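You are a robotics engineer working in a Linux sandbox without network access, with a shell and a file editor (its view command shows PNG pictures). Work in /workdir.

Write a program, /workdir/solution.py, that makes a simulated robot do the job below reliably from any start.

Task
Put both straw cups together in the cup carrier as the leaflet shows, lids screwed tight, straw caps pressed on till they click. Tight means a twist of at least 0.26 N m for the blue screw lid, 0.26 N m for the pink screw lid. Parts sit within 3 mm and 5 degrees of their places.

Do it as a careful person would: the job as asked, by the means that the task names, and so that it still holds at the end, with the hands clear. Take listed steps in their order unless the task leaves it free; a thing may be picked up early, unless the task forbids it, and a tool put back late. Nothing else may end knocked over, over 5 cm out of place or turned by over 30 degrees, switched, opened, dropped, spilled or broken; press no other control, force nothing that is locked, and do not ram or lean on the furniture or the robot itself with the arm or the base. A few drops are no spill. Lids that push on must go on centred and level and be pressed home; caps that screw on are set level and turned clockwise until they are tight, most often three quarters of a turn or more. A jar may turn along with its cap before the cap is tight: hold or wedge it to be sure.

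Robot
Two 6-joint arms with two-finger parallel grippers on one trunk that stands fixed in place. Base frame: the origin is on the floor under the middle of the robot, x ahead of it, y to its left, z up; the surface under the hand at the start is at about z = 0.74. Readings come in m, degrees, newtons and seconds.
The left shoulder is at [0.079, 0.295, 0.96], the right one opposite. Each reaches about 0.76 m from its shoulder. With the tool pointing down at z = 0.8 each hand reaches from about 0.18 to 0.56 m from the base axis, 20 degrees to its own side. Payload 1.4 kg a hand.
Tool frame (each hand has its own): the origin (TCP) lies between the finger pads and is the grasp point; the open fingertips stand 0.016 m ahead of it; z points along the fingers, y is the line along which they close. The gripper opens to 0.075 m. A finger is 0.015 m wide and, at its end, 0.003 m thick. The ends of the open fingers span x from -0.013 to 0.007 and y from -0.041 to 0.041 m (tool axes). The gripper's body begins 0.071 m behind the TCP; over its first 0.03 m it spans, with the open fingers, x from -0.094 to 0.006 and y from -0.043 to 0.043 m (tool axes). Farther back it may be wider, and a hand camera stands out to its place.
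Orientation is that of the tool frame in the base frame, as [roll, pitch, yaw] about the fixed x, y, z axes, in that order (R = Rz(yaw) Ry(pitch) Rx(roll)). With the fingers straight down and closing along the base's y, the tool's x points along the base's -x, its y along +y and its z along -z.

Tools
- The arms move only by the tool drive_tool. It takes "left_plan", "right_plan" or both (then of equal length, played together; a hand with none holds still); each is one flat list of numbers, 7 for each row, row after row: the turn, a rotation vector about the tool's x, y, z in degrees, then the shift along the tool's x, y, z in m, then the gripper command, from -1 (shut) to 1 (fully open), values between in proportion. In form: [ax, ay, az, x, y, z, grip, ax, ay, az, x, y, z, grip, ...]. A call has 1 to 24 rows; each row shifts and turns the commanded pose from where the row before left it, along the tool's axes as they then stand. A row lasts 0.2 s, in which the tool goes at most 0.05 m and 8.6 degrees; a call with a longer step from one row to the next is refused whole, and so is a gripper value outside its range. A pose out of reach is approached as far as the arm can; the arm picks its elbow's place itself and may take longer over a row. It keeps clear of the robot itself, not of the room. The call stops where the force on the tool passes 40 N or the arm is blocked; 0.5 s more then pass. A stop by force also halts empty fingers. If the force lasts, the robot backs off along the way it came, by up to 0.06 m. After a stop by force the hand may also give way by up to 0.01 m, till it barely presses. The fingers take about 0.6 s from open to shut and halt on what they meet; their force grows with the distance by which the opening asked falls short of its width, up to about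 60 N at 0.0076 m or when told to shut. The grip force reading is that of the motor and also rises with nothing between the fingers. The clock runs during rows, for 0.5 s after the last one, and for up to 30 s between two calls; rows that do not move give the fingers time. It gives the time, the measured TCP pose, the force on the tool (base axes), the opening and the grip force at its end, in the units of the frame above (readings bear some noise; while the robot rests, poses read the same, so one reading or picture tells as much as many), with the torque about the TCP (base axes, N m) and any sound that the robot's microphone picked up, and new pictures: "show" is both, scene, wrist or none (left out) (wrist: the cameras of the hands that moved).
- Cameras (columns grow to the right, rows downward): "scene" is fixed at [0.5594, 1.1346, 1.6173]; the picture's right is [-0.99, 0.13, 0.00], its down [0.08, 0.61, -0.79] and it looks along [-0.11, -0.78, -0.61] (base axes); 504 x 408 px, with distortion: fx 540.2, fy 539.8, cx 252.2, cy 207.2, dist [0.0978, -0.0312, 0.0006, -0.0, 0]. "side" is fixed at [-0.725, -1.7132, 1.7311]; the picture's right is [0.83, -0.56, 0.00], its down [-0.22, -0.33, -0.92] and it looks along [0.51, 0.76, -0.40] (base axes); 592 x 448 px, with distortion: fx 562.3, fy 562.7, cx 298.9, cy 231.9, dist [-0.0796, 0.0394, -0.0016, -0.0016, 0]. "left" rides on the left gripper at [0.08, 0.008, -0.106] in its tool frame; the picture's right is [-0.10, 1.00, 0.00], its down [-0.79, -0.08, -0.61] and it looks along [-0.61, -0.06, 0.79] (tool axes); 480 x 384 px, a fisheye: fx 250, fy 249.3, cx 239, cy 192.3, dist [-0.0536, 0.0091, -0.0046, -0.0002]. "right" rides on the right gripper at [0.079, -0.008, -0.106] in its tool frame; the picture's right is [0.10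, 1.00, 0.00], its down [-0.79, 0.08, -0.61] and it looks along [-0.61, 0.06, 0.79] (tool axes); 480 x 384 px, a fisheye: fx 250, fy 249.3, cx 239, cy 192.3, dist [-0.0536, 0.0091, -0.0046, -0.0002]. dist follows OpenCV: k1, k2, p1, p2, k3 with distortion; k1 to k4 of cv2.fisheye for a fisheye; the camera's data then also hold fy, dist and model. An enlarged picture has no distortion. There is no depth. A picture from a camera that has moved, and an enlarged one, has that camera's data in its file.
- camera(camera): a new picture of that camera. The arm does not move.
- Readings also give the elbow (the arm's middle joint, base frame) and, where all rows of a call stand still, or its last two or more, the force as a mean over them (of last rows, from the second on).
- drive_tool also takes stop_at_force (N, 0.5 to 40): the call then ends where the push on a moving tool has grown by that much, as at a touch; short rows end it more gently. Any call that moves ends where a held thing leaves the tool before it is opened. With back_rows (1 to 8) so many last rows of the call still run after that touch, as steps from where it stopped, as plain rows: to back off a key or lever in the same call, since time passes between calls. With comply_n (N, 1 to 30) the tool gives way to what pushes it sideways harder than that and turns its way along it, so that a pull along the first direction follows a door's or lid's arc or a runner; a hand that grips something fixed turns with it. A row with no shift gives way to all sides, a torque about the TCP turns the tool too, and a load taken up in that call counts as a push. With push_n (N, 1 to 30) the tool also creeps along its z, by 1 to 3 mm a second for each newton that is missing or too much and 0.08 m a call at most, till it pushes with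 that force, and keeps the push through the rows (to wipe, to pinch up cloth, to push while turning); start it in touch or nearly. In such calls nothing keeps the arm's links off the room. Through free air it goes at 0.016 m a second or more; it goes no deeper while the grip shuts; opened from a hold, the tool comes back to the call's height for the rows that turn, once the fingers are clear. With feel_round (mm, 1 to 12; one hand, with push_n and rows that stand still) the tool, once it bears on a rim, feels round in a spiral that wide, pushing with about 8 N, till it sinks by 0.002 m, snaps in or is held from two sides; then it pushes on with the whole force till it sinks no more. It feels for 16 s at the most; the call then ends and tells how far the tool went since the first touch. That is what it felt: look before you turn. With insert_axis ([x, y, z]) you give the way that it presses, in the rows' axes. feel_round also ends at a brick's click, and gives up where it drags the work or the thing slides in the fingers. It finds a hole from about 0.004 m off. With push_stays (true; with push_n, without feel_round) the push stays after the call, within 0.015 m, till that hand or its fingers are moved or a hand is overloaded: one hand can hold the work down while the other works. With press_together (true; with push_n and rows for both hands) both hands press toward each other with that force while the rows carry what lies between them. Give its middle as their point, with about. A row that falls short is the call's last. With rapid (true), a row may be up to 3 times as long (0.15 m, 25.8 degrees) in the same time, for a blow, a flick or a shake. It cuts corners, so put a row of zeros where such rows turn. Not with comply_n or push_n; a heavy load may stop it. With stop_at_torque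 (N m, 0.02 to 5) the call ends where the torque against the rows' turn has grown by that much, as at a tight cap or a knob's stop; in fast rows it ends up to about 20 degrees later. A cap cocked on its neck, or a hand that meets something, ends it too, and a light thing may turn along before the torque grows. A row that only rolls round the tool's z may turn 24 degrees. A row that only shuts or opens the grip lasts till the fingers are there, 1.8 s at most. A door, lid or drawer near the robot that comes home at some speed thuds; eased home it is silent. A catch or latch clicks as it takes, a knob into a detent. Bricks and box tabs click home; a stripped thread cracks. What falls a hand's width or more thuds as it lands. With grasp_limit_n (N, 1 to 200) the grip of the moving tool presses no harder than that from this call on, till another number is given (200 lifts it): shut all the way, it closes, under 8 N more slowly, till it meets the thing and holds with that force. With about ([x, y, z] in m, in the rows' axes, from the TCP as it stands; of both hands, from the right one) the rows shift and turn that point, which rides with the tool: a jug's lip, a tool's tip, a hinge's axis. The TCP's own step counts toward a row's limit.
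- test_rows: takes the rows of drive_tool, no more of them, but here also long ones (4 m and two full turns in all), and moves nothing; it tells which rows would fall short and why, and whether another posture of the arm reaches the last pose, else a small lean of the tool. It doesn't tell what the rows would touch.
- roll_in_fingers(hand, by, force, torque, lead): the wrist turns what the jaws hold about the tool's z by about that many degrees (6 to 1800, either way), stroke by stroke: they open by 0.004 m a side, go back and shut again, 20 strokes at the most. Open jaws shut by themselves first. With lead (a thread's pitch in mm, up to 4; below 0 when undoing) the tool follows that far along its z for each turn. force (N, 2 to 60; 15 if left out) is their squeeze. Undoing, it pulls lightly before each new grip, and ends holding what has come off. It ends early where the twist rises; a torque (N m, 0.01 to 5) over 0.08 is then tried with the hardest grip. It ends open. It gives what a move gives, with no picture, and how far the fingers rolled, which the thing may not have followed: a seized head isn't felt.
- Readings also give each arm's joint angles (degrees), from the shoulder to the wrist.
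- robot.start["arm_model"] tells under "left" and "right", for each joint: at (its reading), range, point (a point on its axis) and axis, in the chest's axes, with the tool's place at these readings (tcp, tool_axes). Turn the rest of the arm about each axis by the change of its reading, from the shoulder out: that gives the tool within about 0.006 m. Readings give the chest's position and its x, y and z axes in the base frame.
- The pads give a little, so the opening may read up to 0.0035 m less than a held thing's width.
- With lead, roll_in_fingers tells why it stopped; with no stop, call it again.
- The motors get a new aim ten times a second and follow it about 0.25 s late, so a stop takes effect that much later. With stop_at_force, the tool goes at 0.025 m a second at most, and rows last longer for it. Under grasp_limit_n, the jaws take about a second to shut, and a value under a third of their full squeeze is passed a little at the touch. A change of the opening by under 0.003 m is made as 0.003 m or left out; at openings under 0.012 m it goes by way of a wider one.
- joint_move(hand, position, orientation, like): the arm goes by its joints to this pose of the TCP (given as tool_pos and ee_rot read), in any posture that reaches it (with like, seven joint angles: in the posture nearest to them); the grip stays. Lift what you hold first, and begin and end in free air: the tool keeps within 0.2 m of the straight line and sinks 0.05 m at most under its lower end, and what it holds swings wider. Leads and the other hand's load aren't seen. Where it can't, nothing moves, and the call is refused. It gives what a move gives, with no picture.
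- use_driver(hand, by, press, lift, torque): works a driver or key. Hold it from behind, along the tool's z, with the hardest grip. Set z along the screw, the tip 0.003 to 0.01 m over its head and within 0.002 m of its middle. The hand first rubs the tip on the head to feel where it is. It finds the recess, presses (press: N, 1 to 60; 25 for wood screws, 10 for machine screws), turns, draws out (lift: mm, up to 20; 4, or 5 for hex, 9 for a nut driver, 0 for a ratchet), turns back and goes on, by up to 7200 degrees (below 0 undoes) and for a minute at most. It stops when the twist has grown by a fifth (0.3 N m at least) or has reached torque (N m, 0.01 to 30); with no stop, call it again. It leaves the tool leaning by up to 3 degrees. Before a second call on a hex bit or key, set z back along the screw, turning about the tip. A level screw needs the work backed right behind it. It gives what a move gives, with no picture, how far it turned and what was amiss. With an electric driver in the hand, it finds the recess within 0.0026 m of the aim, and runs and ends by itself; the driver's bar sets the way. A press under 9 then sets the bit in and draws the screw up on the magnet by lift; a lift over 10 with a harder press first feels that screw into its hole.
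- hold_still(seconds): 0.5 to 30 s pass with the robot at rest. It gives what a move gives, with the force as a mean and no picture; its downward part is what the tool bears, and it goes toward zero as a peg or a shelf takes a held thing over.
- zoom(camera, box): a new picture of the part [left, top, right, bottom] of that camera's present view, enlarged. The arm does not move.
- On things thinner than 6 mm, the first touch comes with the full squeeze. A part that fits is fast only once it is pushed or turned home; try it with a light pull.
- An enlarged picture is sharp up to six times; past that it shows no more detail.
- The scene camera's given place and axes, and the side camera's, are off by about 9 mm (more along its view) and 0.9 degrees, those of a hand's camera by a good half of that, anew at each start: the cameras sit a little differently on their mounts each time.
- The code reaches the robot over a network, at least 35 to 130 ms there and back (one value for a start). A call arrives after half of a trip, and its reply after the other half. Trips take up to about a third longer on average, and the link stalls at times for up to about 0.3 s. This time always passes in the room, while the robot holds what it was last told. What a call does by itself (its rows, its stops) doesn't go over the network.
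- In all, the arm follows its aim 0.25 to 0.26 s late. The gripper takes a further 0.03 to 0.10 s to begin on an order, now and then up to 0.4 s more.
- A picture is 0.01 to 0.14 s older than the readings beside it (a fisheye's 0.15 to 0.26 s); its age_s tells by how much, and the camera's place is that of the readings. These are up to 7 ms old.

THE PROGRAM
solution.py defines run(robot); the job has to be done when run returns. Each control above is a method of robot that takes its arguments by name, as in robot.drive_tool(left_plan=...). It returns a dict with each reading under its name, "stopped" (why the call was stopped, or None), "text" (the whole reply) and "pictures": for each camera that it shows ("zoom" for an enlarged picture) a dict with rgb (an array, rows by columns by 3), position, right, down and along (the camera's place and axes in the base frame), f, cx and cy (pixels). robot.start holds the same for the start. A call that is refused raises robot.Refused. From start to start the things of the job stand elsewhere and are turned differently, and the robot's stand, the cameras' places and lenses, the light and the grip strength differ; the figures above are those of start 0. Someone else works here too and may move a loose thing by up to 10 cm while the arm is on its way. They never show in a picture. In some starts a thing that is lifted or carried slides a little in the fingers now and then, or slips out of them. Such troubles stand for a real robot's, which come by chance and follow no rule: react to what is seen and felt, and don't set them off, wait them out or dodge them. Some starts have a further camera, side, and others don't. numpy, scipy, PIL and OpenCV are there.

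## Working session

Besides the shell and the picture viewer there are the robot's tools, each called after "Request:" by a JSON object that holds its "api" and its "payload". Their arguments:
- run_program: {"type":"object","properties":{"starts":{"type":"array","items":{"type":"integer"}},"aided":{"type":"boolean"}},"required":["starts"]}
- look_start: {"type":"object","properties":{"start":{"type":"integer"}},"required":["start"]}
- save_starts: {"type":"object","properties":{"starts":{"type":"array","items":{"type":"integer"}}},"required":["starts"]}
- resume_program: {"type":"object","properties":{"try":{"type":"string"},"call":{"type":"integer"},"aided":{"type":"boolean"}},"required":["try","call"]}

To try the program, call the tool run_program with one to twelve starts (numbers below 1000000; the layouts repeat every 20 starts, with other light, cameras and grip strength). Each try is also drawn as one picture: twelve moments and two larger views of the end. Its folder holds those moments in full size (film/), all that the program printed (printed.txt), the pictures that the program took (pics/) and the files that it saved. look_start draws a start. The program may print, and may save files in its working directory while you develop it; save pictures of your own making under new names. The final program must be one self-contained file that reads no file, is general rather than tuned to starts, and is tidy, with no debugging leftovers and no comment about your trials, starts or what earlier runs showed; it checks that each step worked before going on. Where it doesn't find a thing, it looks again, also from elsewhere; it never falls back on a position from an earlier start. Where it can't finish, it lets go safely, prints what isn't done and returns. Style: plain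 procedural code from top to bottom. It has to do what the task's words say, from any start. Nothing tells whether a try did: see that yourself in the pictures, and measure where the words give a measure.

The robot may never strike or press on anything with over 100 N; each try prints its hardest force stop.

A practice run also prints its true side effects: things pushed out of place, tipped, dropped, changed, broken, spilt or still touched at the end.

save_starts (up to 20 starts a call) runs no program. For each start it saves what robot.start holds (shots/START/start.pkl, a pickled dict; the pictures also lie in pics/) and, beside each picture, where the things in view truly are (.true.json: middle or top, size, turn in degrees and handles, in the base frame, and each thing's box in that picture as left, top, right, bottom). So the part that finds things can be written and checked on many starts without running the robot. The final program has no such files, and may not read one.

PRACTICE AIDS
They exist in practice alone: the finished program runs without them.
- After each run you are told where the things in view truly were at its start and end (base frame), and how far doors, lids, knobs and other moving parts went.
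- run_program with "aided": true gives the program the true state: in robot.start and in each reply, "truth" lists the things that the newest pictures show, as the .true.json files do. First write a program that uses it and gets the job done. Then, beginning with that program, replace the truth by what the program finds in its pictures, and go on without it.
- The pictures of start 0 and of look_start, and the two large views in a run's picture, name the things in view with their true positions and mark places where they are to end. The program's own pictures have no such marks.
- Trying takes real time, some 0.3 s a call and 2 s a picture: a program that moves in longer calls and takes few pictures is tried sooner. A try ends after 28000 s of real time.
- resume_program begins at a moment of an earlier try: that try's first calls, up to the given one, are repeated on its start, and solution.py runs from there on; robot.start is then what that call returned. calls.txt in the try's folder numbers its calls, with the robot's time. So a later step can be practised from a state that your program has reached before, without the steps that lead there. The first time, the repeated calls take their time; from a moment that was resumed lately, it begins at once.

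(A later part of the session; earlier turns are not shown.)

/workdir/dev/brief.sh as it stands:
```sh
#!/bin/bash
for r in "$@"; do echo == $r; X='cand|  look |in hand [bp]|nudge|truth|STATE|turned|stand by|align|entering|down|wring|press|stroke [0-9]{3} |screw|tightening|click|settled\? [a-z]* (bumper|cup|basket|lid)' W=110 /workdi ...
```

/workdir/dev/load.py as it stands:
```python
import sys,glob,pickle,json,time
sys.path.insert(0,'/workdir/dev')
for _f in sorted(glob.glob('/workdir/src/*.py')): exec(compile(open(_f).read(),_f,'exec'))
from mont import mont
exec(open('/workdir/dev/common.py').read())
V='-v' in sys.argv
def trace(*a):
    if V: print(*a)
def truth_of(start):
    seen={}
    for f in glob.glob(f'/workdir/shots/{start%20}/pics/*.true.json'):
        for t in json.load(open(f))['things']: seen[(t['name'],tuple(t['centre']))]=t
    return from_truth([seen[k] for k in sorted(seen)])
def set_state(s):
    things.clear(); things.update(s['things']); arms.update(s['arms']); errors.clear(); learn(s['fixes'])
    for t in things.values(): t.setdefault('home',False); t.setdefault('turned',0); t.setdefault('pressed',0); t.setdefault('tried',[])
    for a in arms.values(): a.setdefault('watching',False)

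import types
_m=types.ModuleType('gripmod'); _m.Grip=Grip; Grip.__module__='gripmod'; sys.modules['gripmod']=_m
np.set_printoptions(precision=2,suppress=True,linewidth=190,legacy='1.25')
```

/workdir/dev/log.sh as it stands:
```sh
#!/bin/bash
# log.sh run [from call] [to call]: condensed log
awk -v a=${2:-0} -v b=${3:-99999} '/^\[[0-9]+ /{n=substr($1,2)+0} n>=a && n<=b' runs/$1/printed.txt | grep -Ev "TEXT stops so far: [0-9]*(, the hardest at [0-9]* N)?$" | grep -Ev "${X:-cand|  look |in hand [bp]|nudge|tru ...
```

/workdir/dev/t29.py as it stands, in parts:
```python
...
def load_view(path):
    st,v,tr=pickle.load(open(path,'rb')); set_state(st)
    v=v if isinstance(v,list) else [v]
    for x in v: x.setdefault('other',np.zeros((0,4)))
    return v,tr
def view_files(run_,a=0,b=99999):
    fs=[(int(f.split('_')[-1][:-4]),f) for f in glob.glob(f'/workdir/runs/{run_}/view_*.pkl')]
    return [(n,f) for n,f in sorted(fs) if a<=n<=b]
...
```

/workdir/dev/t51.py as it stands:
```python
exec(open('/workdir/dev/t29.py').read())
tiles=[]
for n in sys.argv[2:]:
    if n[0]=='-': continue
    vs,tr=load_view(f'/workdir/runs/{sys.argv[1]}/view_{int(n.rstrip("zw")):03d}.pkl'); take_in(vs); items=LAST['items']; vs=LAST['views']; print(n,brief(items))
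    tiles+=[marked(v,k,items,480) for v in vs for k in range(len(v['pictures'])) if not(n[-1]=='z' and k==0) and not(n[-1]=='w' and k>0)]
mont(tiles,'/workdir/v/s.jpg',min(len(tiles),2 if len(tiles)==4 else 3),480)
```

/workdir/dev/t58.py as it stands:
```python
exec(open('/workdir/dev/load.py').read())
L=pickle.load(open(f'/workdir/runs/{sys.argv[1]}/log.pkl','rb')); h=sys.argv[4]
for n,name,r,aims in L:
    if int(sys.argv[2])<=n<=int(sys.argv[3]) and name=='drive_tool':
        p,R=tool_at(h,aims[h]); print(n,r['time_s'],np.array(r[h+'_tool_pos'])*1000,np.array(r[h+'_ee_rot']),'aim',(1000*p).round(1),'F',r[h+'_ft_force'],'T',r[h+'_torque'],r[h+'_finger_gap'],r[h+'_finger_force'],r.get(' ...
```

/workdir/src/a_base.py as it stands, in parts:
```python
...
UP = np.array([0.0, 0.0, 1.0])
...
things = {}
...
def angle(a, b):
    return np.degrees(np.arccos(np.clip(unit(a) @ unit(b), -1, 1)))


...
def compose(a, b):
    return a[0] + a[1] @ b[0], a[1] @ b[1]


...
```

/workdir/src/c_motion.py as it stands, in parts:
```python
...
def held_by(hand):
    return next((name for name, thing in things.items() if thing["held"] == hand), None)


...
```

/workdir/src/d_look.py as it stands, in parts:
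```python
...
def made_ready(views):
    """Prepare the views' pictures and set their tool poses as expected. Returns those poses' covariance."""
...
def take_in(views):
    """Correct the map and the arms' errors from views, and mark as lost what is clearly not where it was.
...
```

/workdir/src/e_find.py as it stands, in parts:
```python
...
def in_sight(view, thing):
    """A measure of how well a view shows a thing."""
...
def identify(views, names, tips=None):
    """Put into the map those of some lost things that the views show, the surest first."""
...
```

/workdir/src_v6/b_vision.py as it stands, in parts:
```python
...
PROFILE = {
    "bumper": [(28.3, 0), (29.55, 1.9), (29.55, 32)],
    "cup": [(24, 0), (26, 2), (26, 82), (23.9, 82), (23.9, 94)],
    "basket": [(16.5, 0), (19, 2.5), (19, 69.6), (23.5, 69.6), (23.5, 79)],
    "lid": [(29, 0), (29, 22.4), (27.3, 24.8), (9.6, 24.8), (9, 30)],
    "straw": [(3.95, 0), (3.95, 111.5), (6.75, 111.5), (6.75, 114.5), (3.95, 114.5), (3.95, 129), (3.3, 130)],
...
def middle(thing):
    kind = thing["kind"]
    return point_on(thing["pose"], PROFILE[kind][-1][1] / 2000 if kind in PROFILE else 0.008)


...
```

```bash
cd /workdir; dev/brief.sh 026_start57 | cut -c1-150; X='zzz' W=230 dev/log.sh 026_start46 100 260 | head -90
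```

```text
== 026_start57
[15 14s] plan blue bumper 1.0 'left', 0.025, tilt=35) -30 None
[46 68s]    missing {'pink basket': (array([48]), 0.25)}
[46 68s] plan pink bumper 0.0 'right', 0.025, tilt=10) -30 None
[50 76s]    missing {'pink bumper': (array([294]), 0.02)}
pink bumper: it is not where it was
[58 85s] plan pink bumper 0.4 'right', 0.025, tilt=25) -30 None
[84 111s] plan blue cup 0.0 'left', 0.066, tilt=10) 15 None
[116 146s] plan pink cup 0.0 'right', 0.066, tilt=10) 0 None
[147 180s] plan blue basket 0.0 'left', 0.075, tilt=10) 0 None
[151 189s]    missing {'pink lid': (array([95]), 0.26)}
[176 214s] plan pink basket 0.0 'right', 0.075, tilt=10) 0 None
[208 251s] plan blue lid 2.5 'left', 0.012, tilt=10) -30 None
[288 386s] stroke 7 0.66
[295 398s] plan pink lid 4.2 'right', 0.012, tilt=40) 0 None
[379 527s] stroke 5 0.54
[386 539s] plan blue straw 1.0 'right', 0.1262, tilt=35) 30 None
[463 596s] settled? blue straw [-0.17  0.63  0.18] 0.1 0.1
[463 596s] plan pink straw 1.0 'right', 0.1262, tilt=30) 15 None
[523 647s] settled? pink straw [0.49 0.68 0.2 ] 0.4 0.4
[528 660s] plan blue cap 9.6 'left', 0.015, tilt=100) 0 [0.41 0.14 0.75]
[552 687s] plan blue cap 3.2 'left', 0.015, tilt=65) 0 None
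[590 723s] settled? blue cap [-0.36 -0.59  0.48] 0.5 0.9
[625 756s]    TEXT heard: snap
[632 761s] settled? blue cap [-0.03 -0.02 -0.1 ] 0.0 0.3
[637 773s] plan pink cap 4.8 'left', 0.015, tilt=-50) -180 None
[696 832s] settled? pink cap [0.24 0.54 0.23] 1.0 0.4
[717 862s]    TEXT heard: snap
[724 866s] settled? pink cap [-0.12  0.06 -0.02] 0.0 0.3
Both cups are together.
[726 875s] real 3810
pink straw:2  pink basket:2  blue lid:2  blue bumper:3  pink bumper:2  pink cap:6  blue cup:2  blue straw:5  pink lid:4  blue cap:6  blue basket:2  pi
[103 134s]   look l innov [-0.  -0.   0.1  0.2  0.1  0.6] carrier:335/0.9 stand:120/0.6 bcup:192/0.8 pcap:70/0.8 bbumper:118/0.6 bstraw:84/0.8 pbumper:121/0.6 pstraw:24/0.5 
[103 134s] entering blue cup [ 0.95 -1.21 -4.05] [-0.8  1.6  1.6]
        truth cup carrier [0.319, -0.143] z0.74 yaw -121 t0 | blue bumper [0.349, -0.102] z0.745 yaw 72 t0 | blue cup [0.35, -0.103] z0.771 yaw -100 t3
[106 136s]   look l innov [-0.2 -0.1 -0.   0.1  0.1 -0.4] carrier:340/1.0 stand:121/0.7 bcup:210/0.8 pcup:15/0.6 pcap:54/0.6 bbumper:120/0.6 bstraw:84/0.7 pbumper:125/0.6 pstraw:22/0.5 
[106 136s] entering blue cup [  1.52  -1.86 -13.08] [ 0.7 -1.4 -0.1]
        truth cup carrier [0.319, -0.143] z0.74 yaw -121 t0 | blue bumper [0.349, -0.102] z0.745 yaw 71 t0 | blue cup [0.35, -0.103] z0.762 yaw -101 t3
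[107 137s] down blue cup [ 1.76 -1.5   2.47] [-0.2 -0.4  2. ]
[111 140s]   look l innov [ 0.4  0.  -0.3 -1.1  0.1 -1.3] carrier:246/0.9 stand:140/0.8 bbasket:126/0.7 pcup:83/0.6 plid:34/0.6 pcap:86/0.7 bbumper:118/0.6 bstraw:83/0.8 pbumper:121/0.6 pstraw:35/0.5 bcup:361/0.6 
[111 140s] STATE blue cup False
        truth blue cup [0.349, -0.102] z0.749 yaw -101 t0
[111 140s] settled? blue cup [ 0.01 -0.23 -0.57] 0.3 0.3
[111 140s] STATE blue cup True
        truth blue cup [0.349, -0.102] z0.749 yaw -101 t0
[111 140s] plan pink cup 0.4 'right', 0.066, tilt=20) 0 None
[115 150s]   look r innov [ 0.2  0.3  0.4 -0.5  0.3 -1. ] stand:63/0.9 bbasket:34/1.0 pcup:429/0.8 plid:106/0.8 bstraw:16/1.0 pstraw:81/0.7 
[117 152s]   look r innov [0.  0.1 0.1 0.4 0.1 0.1] stand:45/1.0 bbasket:33/0.9 pcup:252/0.8 plid:106/0.9 pstraw:44/0.7 
pink cup: it has slipped out of the fingers
[128 166s]   look r innov [-0.   0.4  0.  -0.9 -1.8 -1. ] stand:109/0.9 bbasket:98/1.0 bcap:41/1.0 plid:123/0.8 bstraw:81/1.0 pstraw:79/0.9 LOST ['pink cup']
[131 168s]   look r innov [ 0.1  0.1  0.1 -0.4  0.2 -0.1] stand:93/0.8 bbasket:73/1.0 bcap:40/1.0 plid:105/0.8 bstraw:79/1.0 pstraw:79/0.9 LOST ['pink cup']
[131 168s]    cand pink cup None [ 0.57 -0.26  0.74] [-0. -0.  1.] 0.78 [439]
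[131 168s]    cand pink cup None [ 0.64 -0.03  0.77] [-0.76 -0.65  0.  ] 0.21 [74]
[134 171s]   look r innov [-0.   0.   0.3 -0.7  2.1  0.3] stand:112/0.8 bbasket:131/1.0 bcap:41/1.0 plid:122/0.8 bstraw:81/1.0 pstraw:79/0.8 LOST ['pink cup']
[137 174s]   look r innov [-0.1  0.  -0.2  0.3 -1.5 -0.2] carrier:53/1.0 stand:95/0.7 bbasket:289/0.9 blid:38/0.9 bcap:38/1.0 plid:105/0.8 pcap:65/0.6 bbumper:51/0.6 bstraw:17/0.9 pbumper:23/1.0 pstraw:12/0.9 bcup:63/0.8 LOST ['pi
[137 174s]    cand pink cup pink bumper [ 0.3  -0.18  0.74] [ 0.1  -0.25  0.96] 0.36 [26]
[137 174s]    cand pink cup pink bumper [ 0.31 -0.18  0.76] [-0.21 -0.23  0.95] 0.3 [20]
[137 174s]    cand pink cup pink bumper [ 0.31 -0.19  0.77] [-0.25 -0.2   0.95] 0.28 [20]
[140 177s]   look r innov [ 0.4  0.1  0.1 -1.   1.5 -0. ] plid:176/0.8 pcap:10/0.5 LOST ['pink cup']
[140 177s]    cand pink cup None [ 0.57 -0.26  0.74] [-0. -0.  1.] 0.59 [83]
[140 177s]    cand pink cup None [ 0.57 -0.26  0.74] [-0. -0.  1.] 0.56 [83]
[140 177s]    cand pink cup None [ 0.57 -0.26  0.83] [-0.  0. -1.] 0.39 [56]
[140 177s]    cand pink cup None [ 0.58 -0.26  0.77] [0.75 0.67 0.  ] 0.38 [59]
[140 177s]    cand pink cup None [ 0.57 -0.26  0.77] [0.75 0.66 0.  ] 0.37 [60]
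[140 177s]    cand pink cup None [ 0.56 -0.27  0.74] [ 0. -0.  1.] 0.24 [81]
[140 177s]    cand pink cup None [ 0.64 -0.2   0.77] [-0.74 -0.67 -0.  ] 0.29 [89]
[140 177s]    cand pink cup None [ 0.67 -0.16  0.77] [-0.66 -0.75  0.  ] 0.27 [95]
[143 180s]   look r innov [-0.   0.1 -0.4 -0.3 -1.6 -0.3] stand:110/0.9 bbasket:129/1.0 bcap:41/1.0 plid:129/0.8 bstraw:81/1.0 pstraw:79/0.9 LOST ['pink cup']
[146 184s]   look r innov [-0.2  0.1 -0.   0.2 -1.  -1.3] stand:62/0.6 blid:37/0.7 bcap:63/0.9 bstraw:179/0.8 pstraw:63/0.9 LOST ['pink cup']
[146 184s]    cand pink cup None [ 0.54 -0.17  0.74] [ 0. -0.  1.] 0.28 [35]
[146 184s]    cand pink cup None [ 0.8  -0.29  0.77] [-0.78  0.62  0.  ] 0.06 [9]
[149 188s]   look r innov [-0.1  0.   0.2  1.8  1.4 -0.9] plid:69/0.8 pcap:116/0.5 LOST ['pink cup']
[152 192s]   look r innov [ 0.1 -0.3  0.1 -0.9 -1.4  0.3] carrier:29/1.0 stand:128/0.7 blid:105/0.9 bcap:33/1.0 pbasket:139/0.9 bstraw:79/1.0 pstraw:79/0.9 LOST ['pink cup']
[152 192s]    cand pink cup None [ 0.55 -0.17  0.74] [-0.  0.  1.] 0.22 [63]
[155 195s]   look r innov [ 0.  -0.3  0.7  0.7  0.7  0.2] carrier:357/0.9 stand:102/0.9 bbasket:140/0.9 blid:105/0.7 pbasket:137/0.8 pcap:63/0.5 bbumper:30/0.3 bstraw:18/0.9 pbumper:215/0.8 pstraw:20/0.8 bcup:18/0.6 LOST ['pink cu
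[155 195s]    cand pink cup None [ 0.55 -0.26  0.77] [0.99 0.11 0.  ] 0.33 [38]
[155 195s]    cand pink cup None [ 0.64 -0.25  0.77] [-1.   -0.09 -0.  ] 0.3 [48]
[158 199s]   look r innov [-0.2 -0.2 -0.   1.8 -0.8  0.6] carrier:30/0.8 stand:51/0.6 bbasket:135/0.9 pcap:30/0.4 pstraw:20/0.9 LOST ['pink cup']
[162 206s]   look l innov [-0.1 -0.4  0.5  0.3 -1.6 -0.5] carrier:275/0.9 stand:32/0.8 bbasket:44/0.8 blid:105/0.8 bcap:36/0.9 pbasket:260/0.9 bbumper:60/0.3 pbumper:56/0.6 bcup:108/0.7 LOST ['pink cup']
[165 210s]   look l innov [-0.   0.1 -0.3 -1.  -1.4 -0.6] stand:48/0.6 bcap:33/1.0 bstraw:11/0.3 LOST ['pink cup']
[168 212s]    missing {'blue basket': (array([66]), 0.29)}
[168 212s]   look l innov [ 0.1  0.   0.6 -1.9  1.8  0.7] carrier:27/0.9 stand:100/0.6 blid:127/0.8 bcap:24/0.9 plid:113/0.3 bstraw:83/0.8 pstraw:82/0.5 LOST ['pink cup']
[171 215s]   look l innov [-0.3  0.2 -0.   1.1  0.1 -0.8] carrier:178/0.7 stand:11/0.8 bbasket:130/0.5 blid:82/0.8 bcap:16/0.8 pbasket:118/0.5 plid:99/0.5 pcap:70/0.6 bbumper:60/0.6 pbumper:108/0.7 pstraw:65/0.6 bcup:113/0.6 LOST 
[174 218s]   look l innov [0. 0. 0. 0. 0. 0.]  LOST ['pink cup']
pink cup: the pink cup is nowhere to be seen
[180 227s]   look r innov [-0.   0.1 -0.1 -0.1 -0.7 -0. ] stand:107/0.9 bbasket:135/1.0 bcap:41/1.0 plid:125/0.8 bstraw:81/0.9 pstraw:80/0.8 LOST ['pink cup']
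[183 230s]   look r innov [0.1 0.  0.  0.1 0.4 0. ] stand:96/0.7 bbasket:64/1.0 bcap:40/1.0 plid:106/0.8 bstraw:79/1.0 pstraw:79/0.9 LOST ['pink cup']
[183 230s]    cand pink cup None [ 0.57 -0.26  0.74] [-0. -0.  1.] 0.8 [437]
[186 232s]   look r innov [-0.  -0.   0.3 -0.3  1.9  0.4] stand:111/0.9 bbasket:134/1.0 bcap:41/1.0 plid:124/0.8 bstraw:81/1.0 pstraw:79/0.9 LOST ['pink cup']
[189 235s]   look r innov [ 0.  -0.  -0.1 -0.4 -1.  -0.2] carrier:52/1.0 stand:94/0.8 bbasket:294/0.9 blid:47/0.8 bcap:38/1.0 plid:105/0.8 pcap:65/0.5 bbumper:54/0.7 bstraw:15/1.0 pbumper:20/0.9 pstraw:29/1.0 bcup:66/0.8 LOST ['pi
[189 235s]    cand pink cup pink bumper [ 0.31 -0.18  0.75] [-0.18 -0.29  0.94] 0.32 [20]
[189 235s]    cand pink cup pink bumper [ 0.31 -0.18  0.76] [-0.2  -0.24  0.95] 0.29 [19]
[192 238s]   look r innov [ 0.2  0.1  0.  -1.2  0.9  0.1] plid:173/0.9 pcap:11/0.5 LOST ['pink cup']
[192 238s]    cand pink cup None [ 0.57 -0.26  0.74] [-0. -0.  1.] 0.6 [84]
[192 238s]    cand pink cup None [ 0.57 -0.26  0.77] [0.75 0.66 0.  ] 0.38 [60]
[192 238s]    cand pink cup None [ 0.57 -0.26  0.83] [-0.  0. -1.] 0.36 [57]
[192 238s]    cand pink cup None [ 0.56 -0.27  0.74] [ 0. -0.  1.] 0.28 [80]
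[192 238s]    cand pink cup None [ 0.64 -0.2   0.77] [-0.73 -0.69 -0.  ] 0.33 [91]
[195 242s]   look r innov [-0.1  0.  -0.3 -0.1 -1.2 -0.2] stand:112/0.9 bbasket:112/1.0 bcap:41/1.0 plid:126/0.8 bstraw:81/1.0 pstraw:79/0.9 LOST ['pink cup']
[198 245s]   look r innov [-0.3  0.   0.6  0.9 -0.5  0.5] plid:80/0.8 pcap:116/0.4 LOST ['pink cup']
[201 249s]   look r innov [-0.   0.2 -0.1  0.2  0.3 -0.6] stand:61/0.6 blid:53/0.8 bcap:62/1.0 bstraw:179/0.8 pstraw:65/0.9 LOST ['pink cup']
[201 249s]    cand pink cup None [ 0.54 -0.17  0.74] [-0. -0.  1.] 0.25 [31]
[201 249s]    cand pink cup None [ 0.72 -0.22  0.77] [ 0.3  -0.96 -0.  ] 0.1 [12]
[204 252s]   look r innov [ 0.  -0.1  0.2 -0.2 -0.1 -0.1] carrier:23/1.0 stand:128/0.7 blid:106/0.8 bcap:33/1.0 pbasket:125/0.9 bstraw:79/1.0 pstraw:79/0.8 LOST ['pink cup']
[207 255s]   look r innov [ 0.1  0.1  0.4 -0.   0.5 -0.1] carrier:347/0.9 stand:102/0.9 bbasket:141/0.8 blid:106/0.8 pbasket:137/0.8 pcap:63/0.5 bbumper:29/0.4 bstraw:18/0.8 pbumper:205/0.8 pstraw:20/0.9 bcup:28/0.4 LOST ['pink cu
[207 255s]    cand pink cup None [ 0.64 -0.25  0.77] [-1.   -0.05  0.  ] 0.34 [51]
[207 255s]    cand pink cup None [ 0.55 -0.26  0.77] [0.99 0.11 0.  ] 0.34 [37]
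[210 258s]   look r innov [-0.2 -0.3  0.2  2.7 -0.3 -1.3] carrier:35/1.0 stand:52/0.6 bbasket:135/0.9 pcap:30/0.4 pstraw:20/0.9 LOST ['pink cup']
[214 265s]   look l innov [ 0.  -0.2  0.2  0.1 -0.8  0. ] carrier:273/0.9 stand:38/0.8 bbasket:46/0.6 blid:104/0.9 bcap:36/1.0 pbasket:253/0.9 bbumper:58/0.4 pbumper:58/0.5 bcup:108/0.6 LOST ['pink cup']
[217 269s]   look l innov [-0.1  0.1 -0.2 -0.8 -0.5  0. ] stand:47/0.6 bcap:33/1.0 bstraw:11/0.2 LOST ['pink cup']
[220 272s]   look l innov [ 0.1  0.1  0.3 -0.6  1.3  0.2] carrier:26/0.8 stand:100/0.7 bbasket:64/0.4 blid:125/0.8 bcap:18/0.9 plid:113/0.3 bstraw:83/0.8 pstraw:82/0.5 LOST ['pink cup']
[223 274s]   look l innov [-0.1  0.1 -0.1  0.7  0.3  0.1] carrier:177/0.7 bbasket:130/0.5 blid:85/0.8 bcap:19/0.9 pbasket:118/0.5 plid:99/0.5 pcap:70/0.7 bbumper:60/0.5 pbumper:108/0.7 pstraw:63/0.6 bcup:113/0.6 LOST ['pink cup']
[226 278s]   look l innov [0. 0. 0. 0. 0. 0.]  LOST ['pink cup']
pink cup: the pink cup is nowhere to be seen
[232 287s]   look r innov [-0.1  0.1 -0.  -0.4 -0.9  0.2] stand:109/0.9 bbasket:122/1.0 bcap:41/1.0 plid:122/0.8 bstraw:81/1.0 pstraw:79/0.9 LOST ['pink cup']
[235 290s]   look r innov [ 0.   0.  -0.   0.2  0.9  0.1] stand:94/0.8 bbasket:68/0.9 bcap:40/1.0 plid:105/0.8 bstraw:79/1.0 pstraw:79/0.9 LOST ['pink cup']
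[235 290s]    cand pink cup None [ 0.57 -0.26  0.74] [-0. -0.  1.] 0.8 [438]
[235 290s]    cand pink cup None [ 0.59 -0.13  0.77] [ 0.7   0.71 -0.  ] 0.21 [80]
[238 292s]   look r innov [-0.  -0.   0.3 -0.5  1.6  0.3] stand:111/0.9 bbasket:135/1.0 bcap:41/1.0 plid:120/0.8 bstraw:81/1.0 pstraw:80/0.9 LOST ['pink cup']
[241 295s]   look r innov [-0.   0.  -0.1 -0.3 -0.9 -0.1] carrier:52/1.0 stand:94/0.8 bbasket:290/0.9 blid:44/0.9 bcap:38/1.0 plid:105/0.8 pcap:65/0.6 bbumper:53/0.6 bstraw:17/0.9 pbumper:17/0.9 pstraw:30/1.0 bcup:65/0.8 LOST ['pi
[241 295s]    cand pink cup pink bumper [ 0.31 -0.18  0.76] [-0.21 -0.22  0.95] 0.25 [21]
[241 295s]    cand pink cup pink bumper [ 0.31 -0.18  0.77] [-0.25 -0.19  0.95] 0.24 [19]
```

```bash
cd /workdir; export OMP_NUM_THREADS=1 OPENBLAS_NUM_THREADS=1; python3 dev/t58.py 026_start46 116 127 right | cut -c1-200; python3 dev/t51.py 026_start46 117 128 134 131w | cut -c1-200
```

```text
116 152.1 [ 566.8 -270.   811.6] [178.1  16.5 177.1] aim [ 566.3 -269.3  841.9] F [0.2, -0.1, 1.7] T [0.01, 0.04, 0.07] 0.0703 0.0 
118 153.3 [ 562.5 -269.1  805.5] [178.5  15.3 177.4] aim [ 564.3 -268.2  803.2] F [-4.9, -0.5, 0.3] T [0.06, -0.04, 0.05] 0.0703 0.0 
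119 154.3 [ 563.7 -269.5  806. ] [178.2  15.7 177.3] aim [ 559.8 -268.   799.9] F [1.4, 0.1, -1.3] T [0.0, -0.05, 0.01] 0.0703 0.1 
120 155.3 [ 566.3 -268.9  810.4] [178.3  16.3 177.3] aim [ 566.9 -268.9  815.3] F [-2.1, -0.6, -3.2] T [0.06, -0.06, 0.02] 0.0703 0.1 
121 157.9 [ 567.5 -269.3  814.6] [178.3  16.7 177.1] aim [ 570.4 -269.2  821.1] F [0.3, -0.6, -0.4] T [-0.01, 0.0, 0.04] 0.0511 27.4 
122 160.0 [ 567.5 -269.4  845. ] [178.3  16.7 177.1] aim [ 570.4 -269.2  821.1] F [0.4, 0.3, -2.0] T [0.03, -0.01, 0.01] 0.0452 29.0 
123 161.4 [ 567.6 -269.3  845.2] [178.3  16.7 177.1] aim [ 570.5 -269.3  856.9] F [0.7, -0.1, -1.9] T [0.01, -0.05, 0.02] 0.0702 0.0 
124 162.6 [ 567.7 -269.3  845.3] [178.3  16.7 177.1] aim [ 570.5 -269.3  856.9] F [0.9, 0.2, -2.0] T [-0.01, -0.04, 0.0] 0.0702 0.1 
125 164.2 [ 569.3 -268.8  888.7] [178.3  17.1 177.1] aim [ 570.5 -269.3  856.9] F [7.1, -0.2, 0.5] T [-0.01, 0.06, 0.03] 0.0702 0.0 
126 166.0 [ 526.  -261.2  897.8] [ 177.5   26.1 -178.4] aim [ 570.2 -268.7  894.1] F [6.9, 1.6, 0.4] T [-0.02, 0.04, -0.08] 0.0702 0.1 
117 stand:43/45 bbasket:30/33 pcup:197/252 plid:93/106 pstraw:32/44
128 stand:97/109 bbasket:98/98 bcap:41/41 plid:94/123 bstraw:78/81 pstraw:70/79
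134 stand:93/112 bbasket:128/131 bcap:41/41 plid:96/122 bstraw:79/81 pstraw:64/79
131w stand:73/93 bbasket:71/73 bcap:40/40 plid:85/105 bstraw:78/79 pstraw:70/79
```

View /workdir/v/s.jpg

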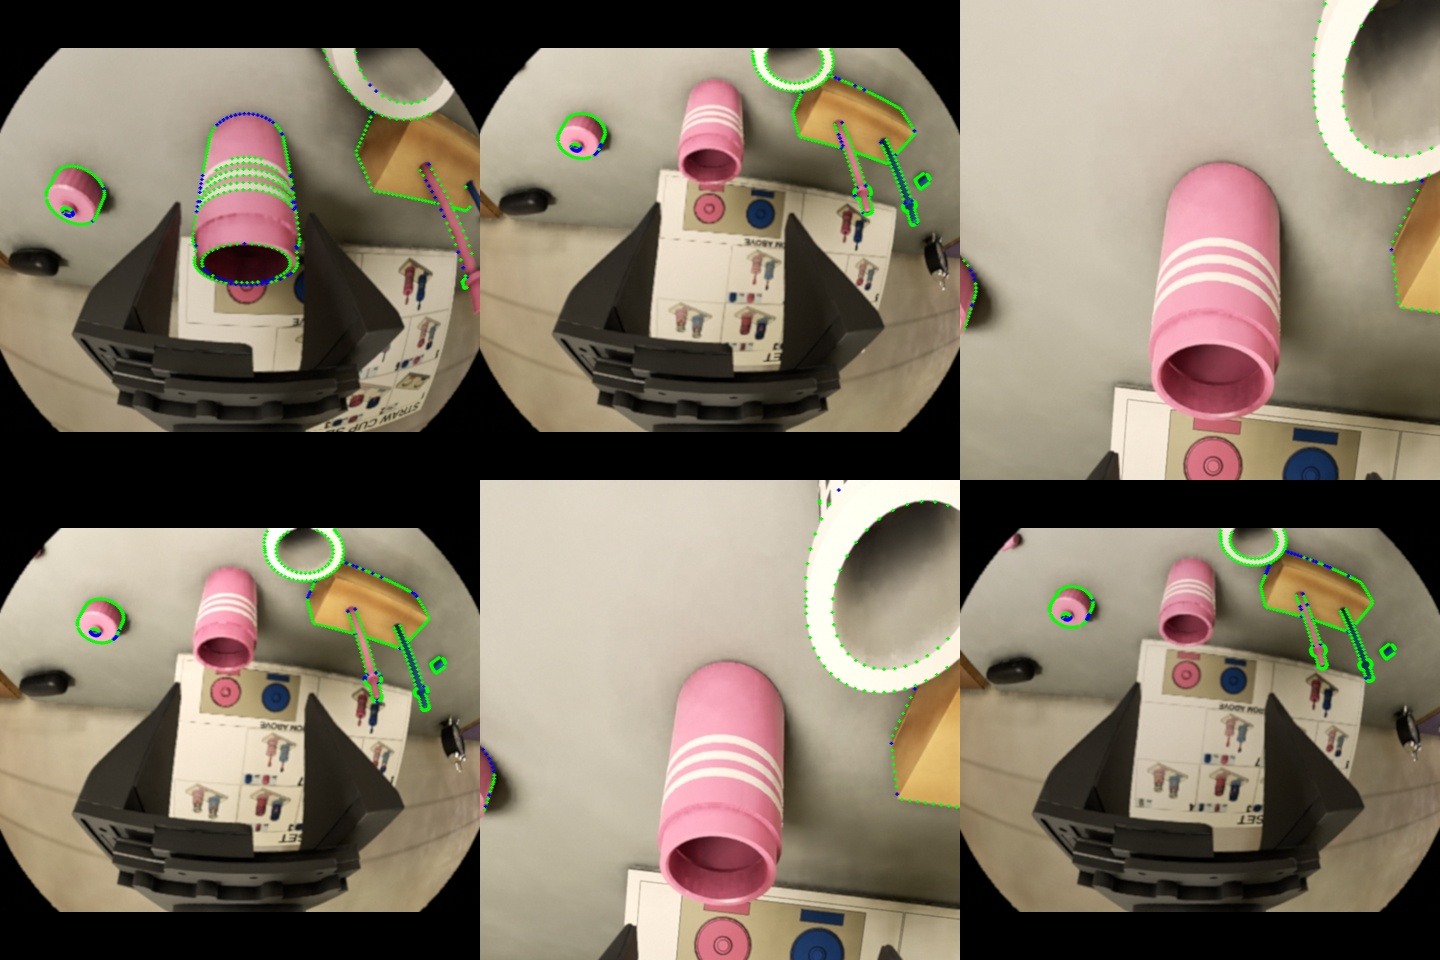

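```bash
cd /workdir; export OMP_NUM_THREADS=1 OPENBLAS_NUM_THREADS=1; cat > dev/t65.py <<'P'
exec(open('/workdir/dev/t29.py').read())
import copy,collections
S=collections.defaultdict(list); step=int(sys.argv[1])
for run_ in [a for a in sys.argv[2:] if a[0]!='-']:
  for n,f in view_files(run_)[::step]:
    vs,tr=load_view(f); vs=vs[:1]
    if held_by(vs[0]['hand']): continue
    seen=take_in(vs); base=copy.deepcopy(things); made_ready(vs); v=vs[0]; eye=compose(v['tool'],v['mount'])[0]
    for name,t in base.items():
        if t['kind'] not in PROFILE or t['on'] or t['lost'] or name not in seen: continue
        d=np.linalg.norm(middle(t)-eye)
        if d>.36 or in_sight(v,t)*d<.7: continue
        things.clear(); things.update(copy.deepcopy(base)); things[name].update(lost=True,pose=(np.array([.45,0,0]),np.eye(3))); things[name].pop('in_hand',None)
        t0=time.process_time(); identify([v],[name],(0,90,180)); t0=time.process_time()-t0
        x=things[name]; ok=not x['lost'] and np.linalg.norm(middle(x)-middle(t))<.008 and angle(x['pose'][1][:,2],t['pose'][1][:,2])<20
        S[t['kind']].append((ok,not x['lost'] and not ok,t0))
        if not ok and '-l' in sys.argv: print(run_,n,name,round(d,2),round(angle(eye-middle(t),UP)),'lost' if x['lost'] else ('wrong',(1000*(middle(x)-middle(t))).round(),round(angle(x['pose'][1][:,2],t['pose'][1][:,2]))))
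for k,a in S.items(): a=np.array(a,float); print(k,len(a),'ok',a[:,0].mean().round(2),'wrong',a[:,1].mean().round(2),'time',a[:,2].mean().round(2))
P
time (python3 dev/t65.py 2 025_start54 024_start51 026_start57 -l > /tmp/a.txt & python3 dev/t65.py 2 025_start65 024_start52 026_start46 -l > /tmp/b.txt; wait); cat /tmp/a.txt /tmp/b.txt | cut -c1-220
```

```text
025_start54 19 blue cap 0.35 65 lost
025_start54 48 pink basket 0.17 61 lost
025_start54 48 pink lid 0.24 63 lost
025_start54 78 blue basket 0.36 70 lost
025_start54 78 blue cap 0.34 62 lost
025_start54 83 blue basket 0.35 76 lost
025_start54 83 blue cap 0.32 69 lost
025_start54 83 pink lid 0.24 63 lost
025_start54 107 blue basket 0.27 60 lost
025_start54 139 pink cup 0.34 55 lost
025_start54 145 pink cup 0.17 48 lost
025_start54 173 blue cap 0.33 59 lost
025_start54 205 blue cap 0.34 54 ('wrong', array([4., 3., 2.]), 177)
025_start54 220 pink basket 0.19 41 lost
025_start54 220 pink lid 0.32 59 lost
025_start54 311 blue cap 0.35 50 lost
025_start54 328 pink lid 0.35 61 lost
025_start54 368 pink lid 0.14 62 lost
025_start54 402 blue cap 0.29 47 lost
025_start54 419 blue cap 0.28 48 lost
025_start54 459 blue cap 0.26 49 ('wrong', array([5., 2., 2.]), 179)
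025_start54 518 blue cap 0.29 53 lost
025_start54 586 blue cap 0.16 64 lost
025_start54 606 blue cap 0.15 64 lost
024_start51 19 blue bumper 0.16 65 lost
024_start51 61 pink bumper 0.16 59 lost
024_start51 103 blue cup 0.16 60 lost
024_start51 144 pink cup 0.15 52 lost
024_start51 144 pink basket 0.23 64 lost
024_start51 167 blue basket 0.23 51 lost
024_start51 209 blue cap 0.35 48 ('wrong', array([ 5., -2.,  1.]), 179)
024_start51 215 pink basket 0.16 51 ('wrong', array([ 20.,   1., -19.]), 86)
024_start51 247 blue cap 0.21 64 lost
024_start51 309 blue cap 0.27 46 ('wrong', array([ 4., -2.,  1.]), 180)
024_start51 376 blue cap 0.27 59 lost
024_start51 389 blue cap 0.27 59 lost
024_start51 401 blue cap 0.27 59 lost
024_start51 719 pink cap 0.15 73 lost
026_start57 50 pink basket 0.21 53 ('wrong', array([ 44.,  32., -18.]), 86)
026_start57 63 pink bumper 0.14 55 lost
026_start57 212 blue cap 0.28 59 lost
026_start57 274 pink cap 0.35 45 lost
026_start57 302 pink lid 0.14 75 lost
026_start57 336 pink cap 0.26 27 ('wrong', array([ 0., -0., -0.]), 180)
026_start57 645 pink cap 0.14 73 lost
bumper 6 ok 0.5 wrong 0.0 time 0.15
cap 39 ok 0.41 wrong 0.13 time 0.13
basket 14 ok 0.36 wrong 0.14 time 0.25
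lid 16 ok 0.62 wrong 0.0 time 0.15
cup 7 ok 0.43 wrong 0.0 time 0.2
025_start65 19 blue cap 0.31 60 lost
025_start65 46 blue cap 0.29 57 ('wrong', array([5., 2., 1.]), 180)
025_start65 51 pink bumper 0.15 47 ('wrong', array([ 1., -1.,  0.]), 180)
025_start65 160 blue basket 0.15 56 ('wrong', array([ 19.,  -6., -19.]), 86)
025_start65 293 blue cap 0.33 47 lost
025_start65 299 pink lid 0.33 60 lost
025_start65 354 blue cap 0.33 44 lost
025_start65 383 blue cap 0.35 49 lost
025_start65 487 pink cap 0.35 56 lost
025_start65 561 blue cap 0.14 80 lost
025_start65 674 blue cap 0.14 73 lost
025_start65 804 pink cap 0.15 80 lost
024_start52 19 blue cap 0.3 59 lost
024_start52 49 blue cap 0.32 61 lost
024_start52 49 pink bumper 0.33 64 lost
024_start52 54 pink basket 0.29 72 lost
024_start52 54 pink cap 0.24 60 lost
024_start52 79 blue cup 0.16 49 lost
024_start52 125 pink cup 0.16 39 lost
024_start52 154 blue basket 0.15 48 lost
024_start52 184 pink cap 0.25 61 lost
024_start52 222 blue cap 0.19 59 lost
024_start52 256 blue cap 0.36 50 lost
024_start52 300 blue cap 0.34 62 lost
024_start52 311 blue cap 0.35 62 lost
024_start52 490 pink cap 0.36 45 lost
024_start52 566 blue cap 0.15 60 lost
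026_start46 19 blue bumper 0.18 38 ('wrong', array([ 0., -0.,  0.]), 180)
026_start46 49 blue basket 0.14 43 lost
026_start46 49 pink bumper 0.14 22 ('wrong', array([ 0., -0.,  0.]), 180)
026_start46 81 blue cup 0.15 73 lost
026_start46 117 pink cup 0.14 47 lost
026_start46 117 pink lid 0.25 59 lost
026_start46 137 blue basket 0.26 36 lost
026_start46 149 pink cap 0.29 36 ('wrong', array([-1.,  0.,  0.]), 173)
026_start46 189 blue basket 0.26 37 ('wrong', array([21.,  6., -0.]), 180)
026_start46 241 blue basket 0.26 37 ('wrong', array([21.,  6., -1.]), 180)
026_start46 253 pink cap 0.29 35 ('wrong', array([ 0., -2.,  0.]), 174)
026_start46 272 blue cap 0.36 48 ('wrong', array([1., 1., 1.]), 176)
026_start46 278 pink basket 0.34 46 lost
026_start46 293 blue basket 0.26 36 ('wrong', array([21.,  6., -1.]), 180)
026_start46 305 pink cap 0.29 36 ('wrong', array([-1.,  0.,  0.]), 174)
026_start46 330 pink basket 0.34 46 lost
026_start46 357 pink cap 0.3 36 ('wrong', array([-1.,  1.,  0.]), 174)
026_start46 376 blue cap 0.36 48 ('wrong', array([1., 1., 1.]), 169)
026_start46 382 pink basket 0.34 46 lost
026_start46 397 blue basket 0.26 37 lost
026_start46 486 pink basket 0.34 46 lost
026_start46 501 blue basket 0.26 36 lost
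026_start46 513 pink cap 0.29 36 ('wrong', array([-1.,  1.,  0.]), 176)
026_start46 565 pink cap 0.29 36 ('wrong', array([-1.,  1.,  1.]), 176)
bumper 7 ok 0.43 wrong 0.43 time 0.26
cap 46 ok 0.41 wrong 0.2 time 0.14
cup 7 ok 0.43 wrong 0.0 time 0.16
lid 49 ok 0.96 wrong 0.0 time 0.37
basket 33 ok 0.58 wrong 0.12 time 0.38
real	1m31.345s
user	2m21.744s
sys	0m0.939s
```

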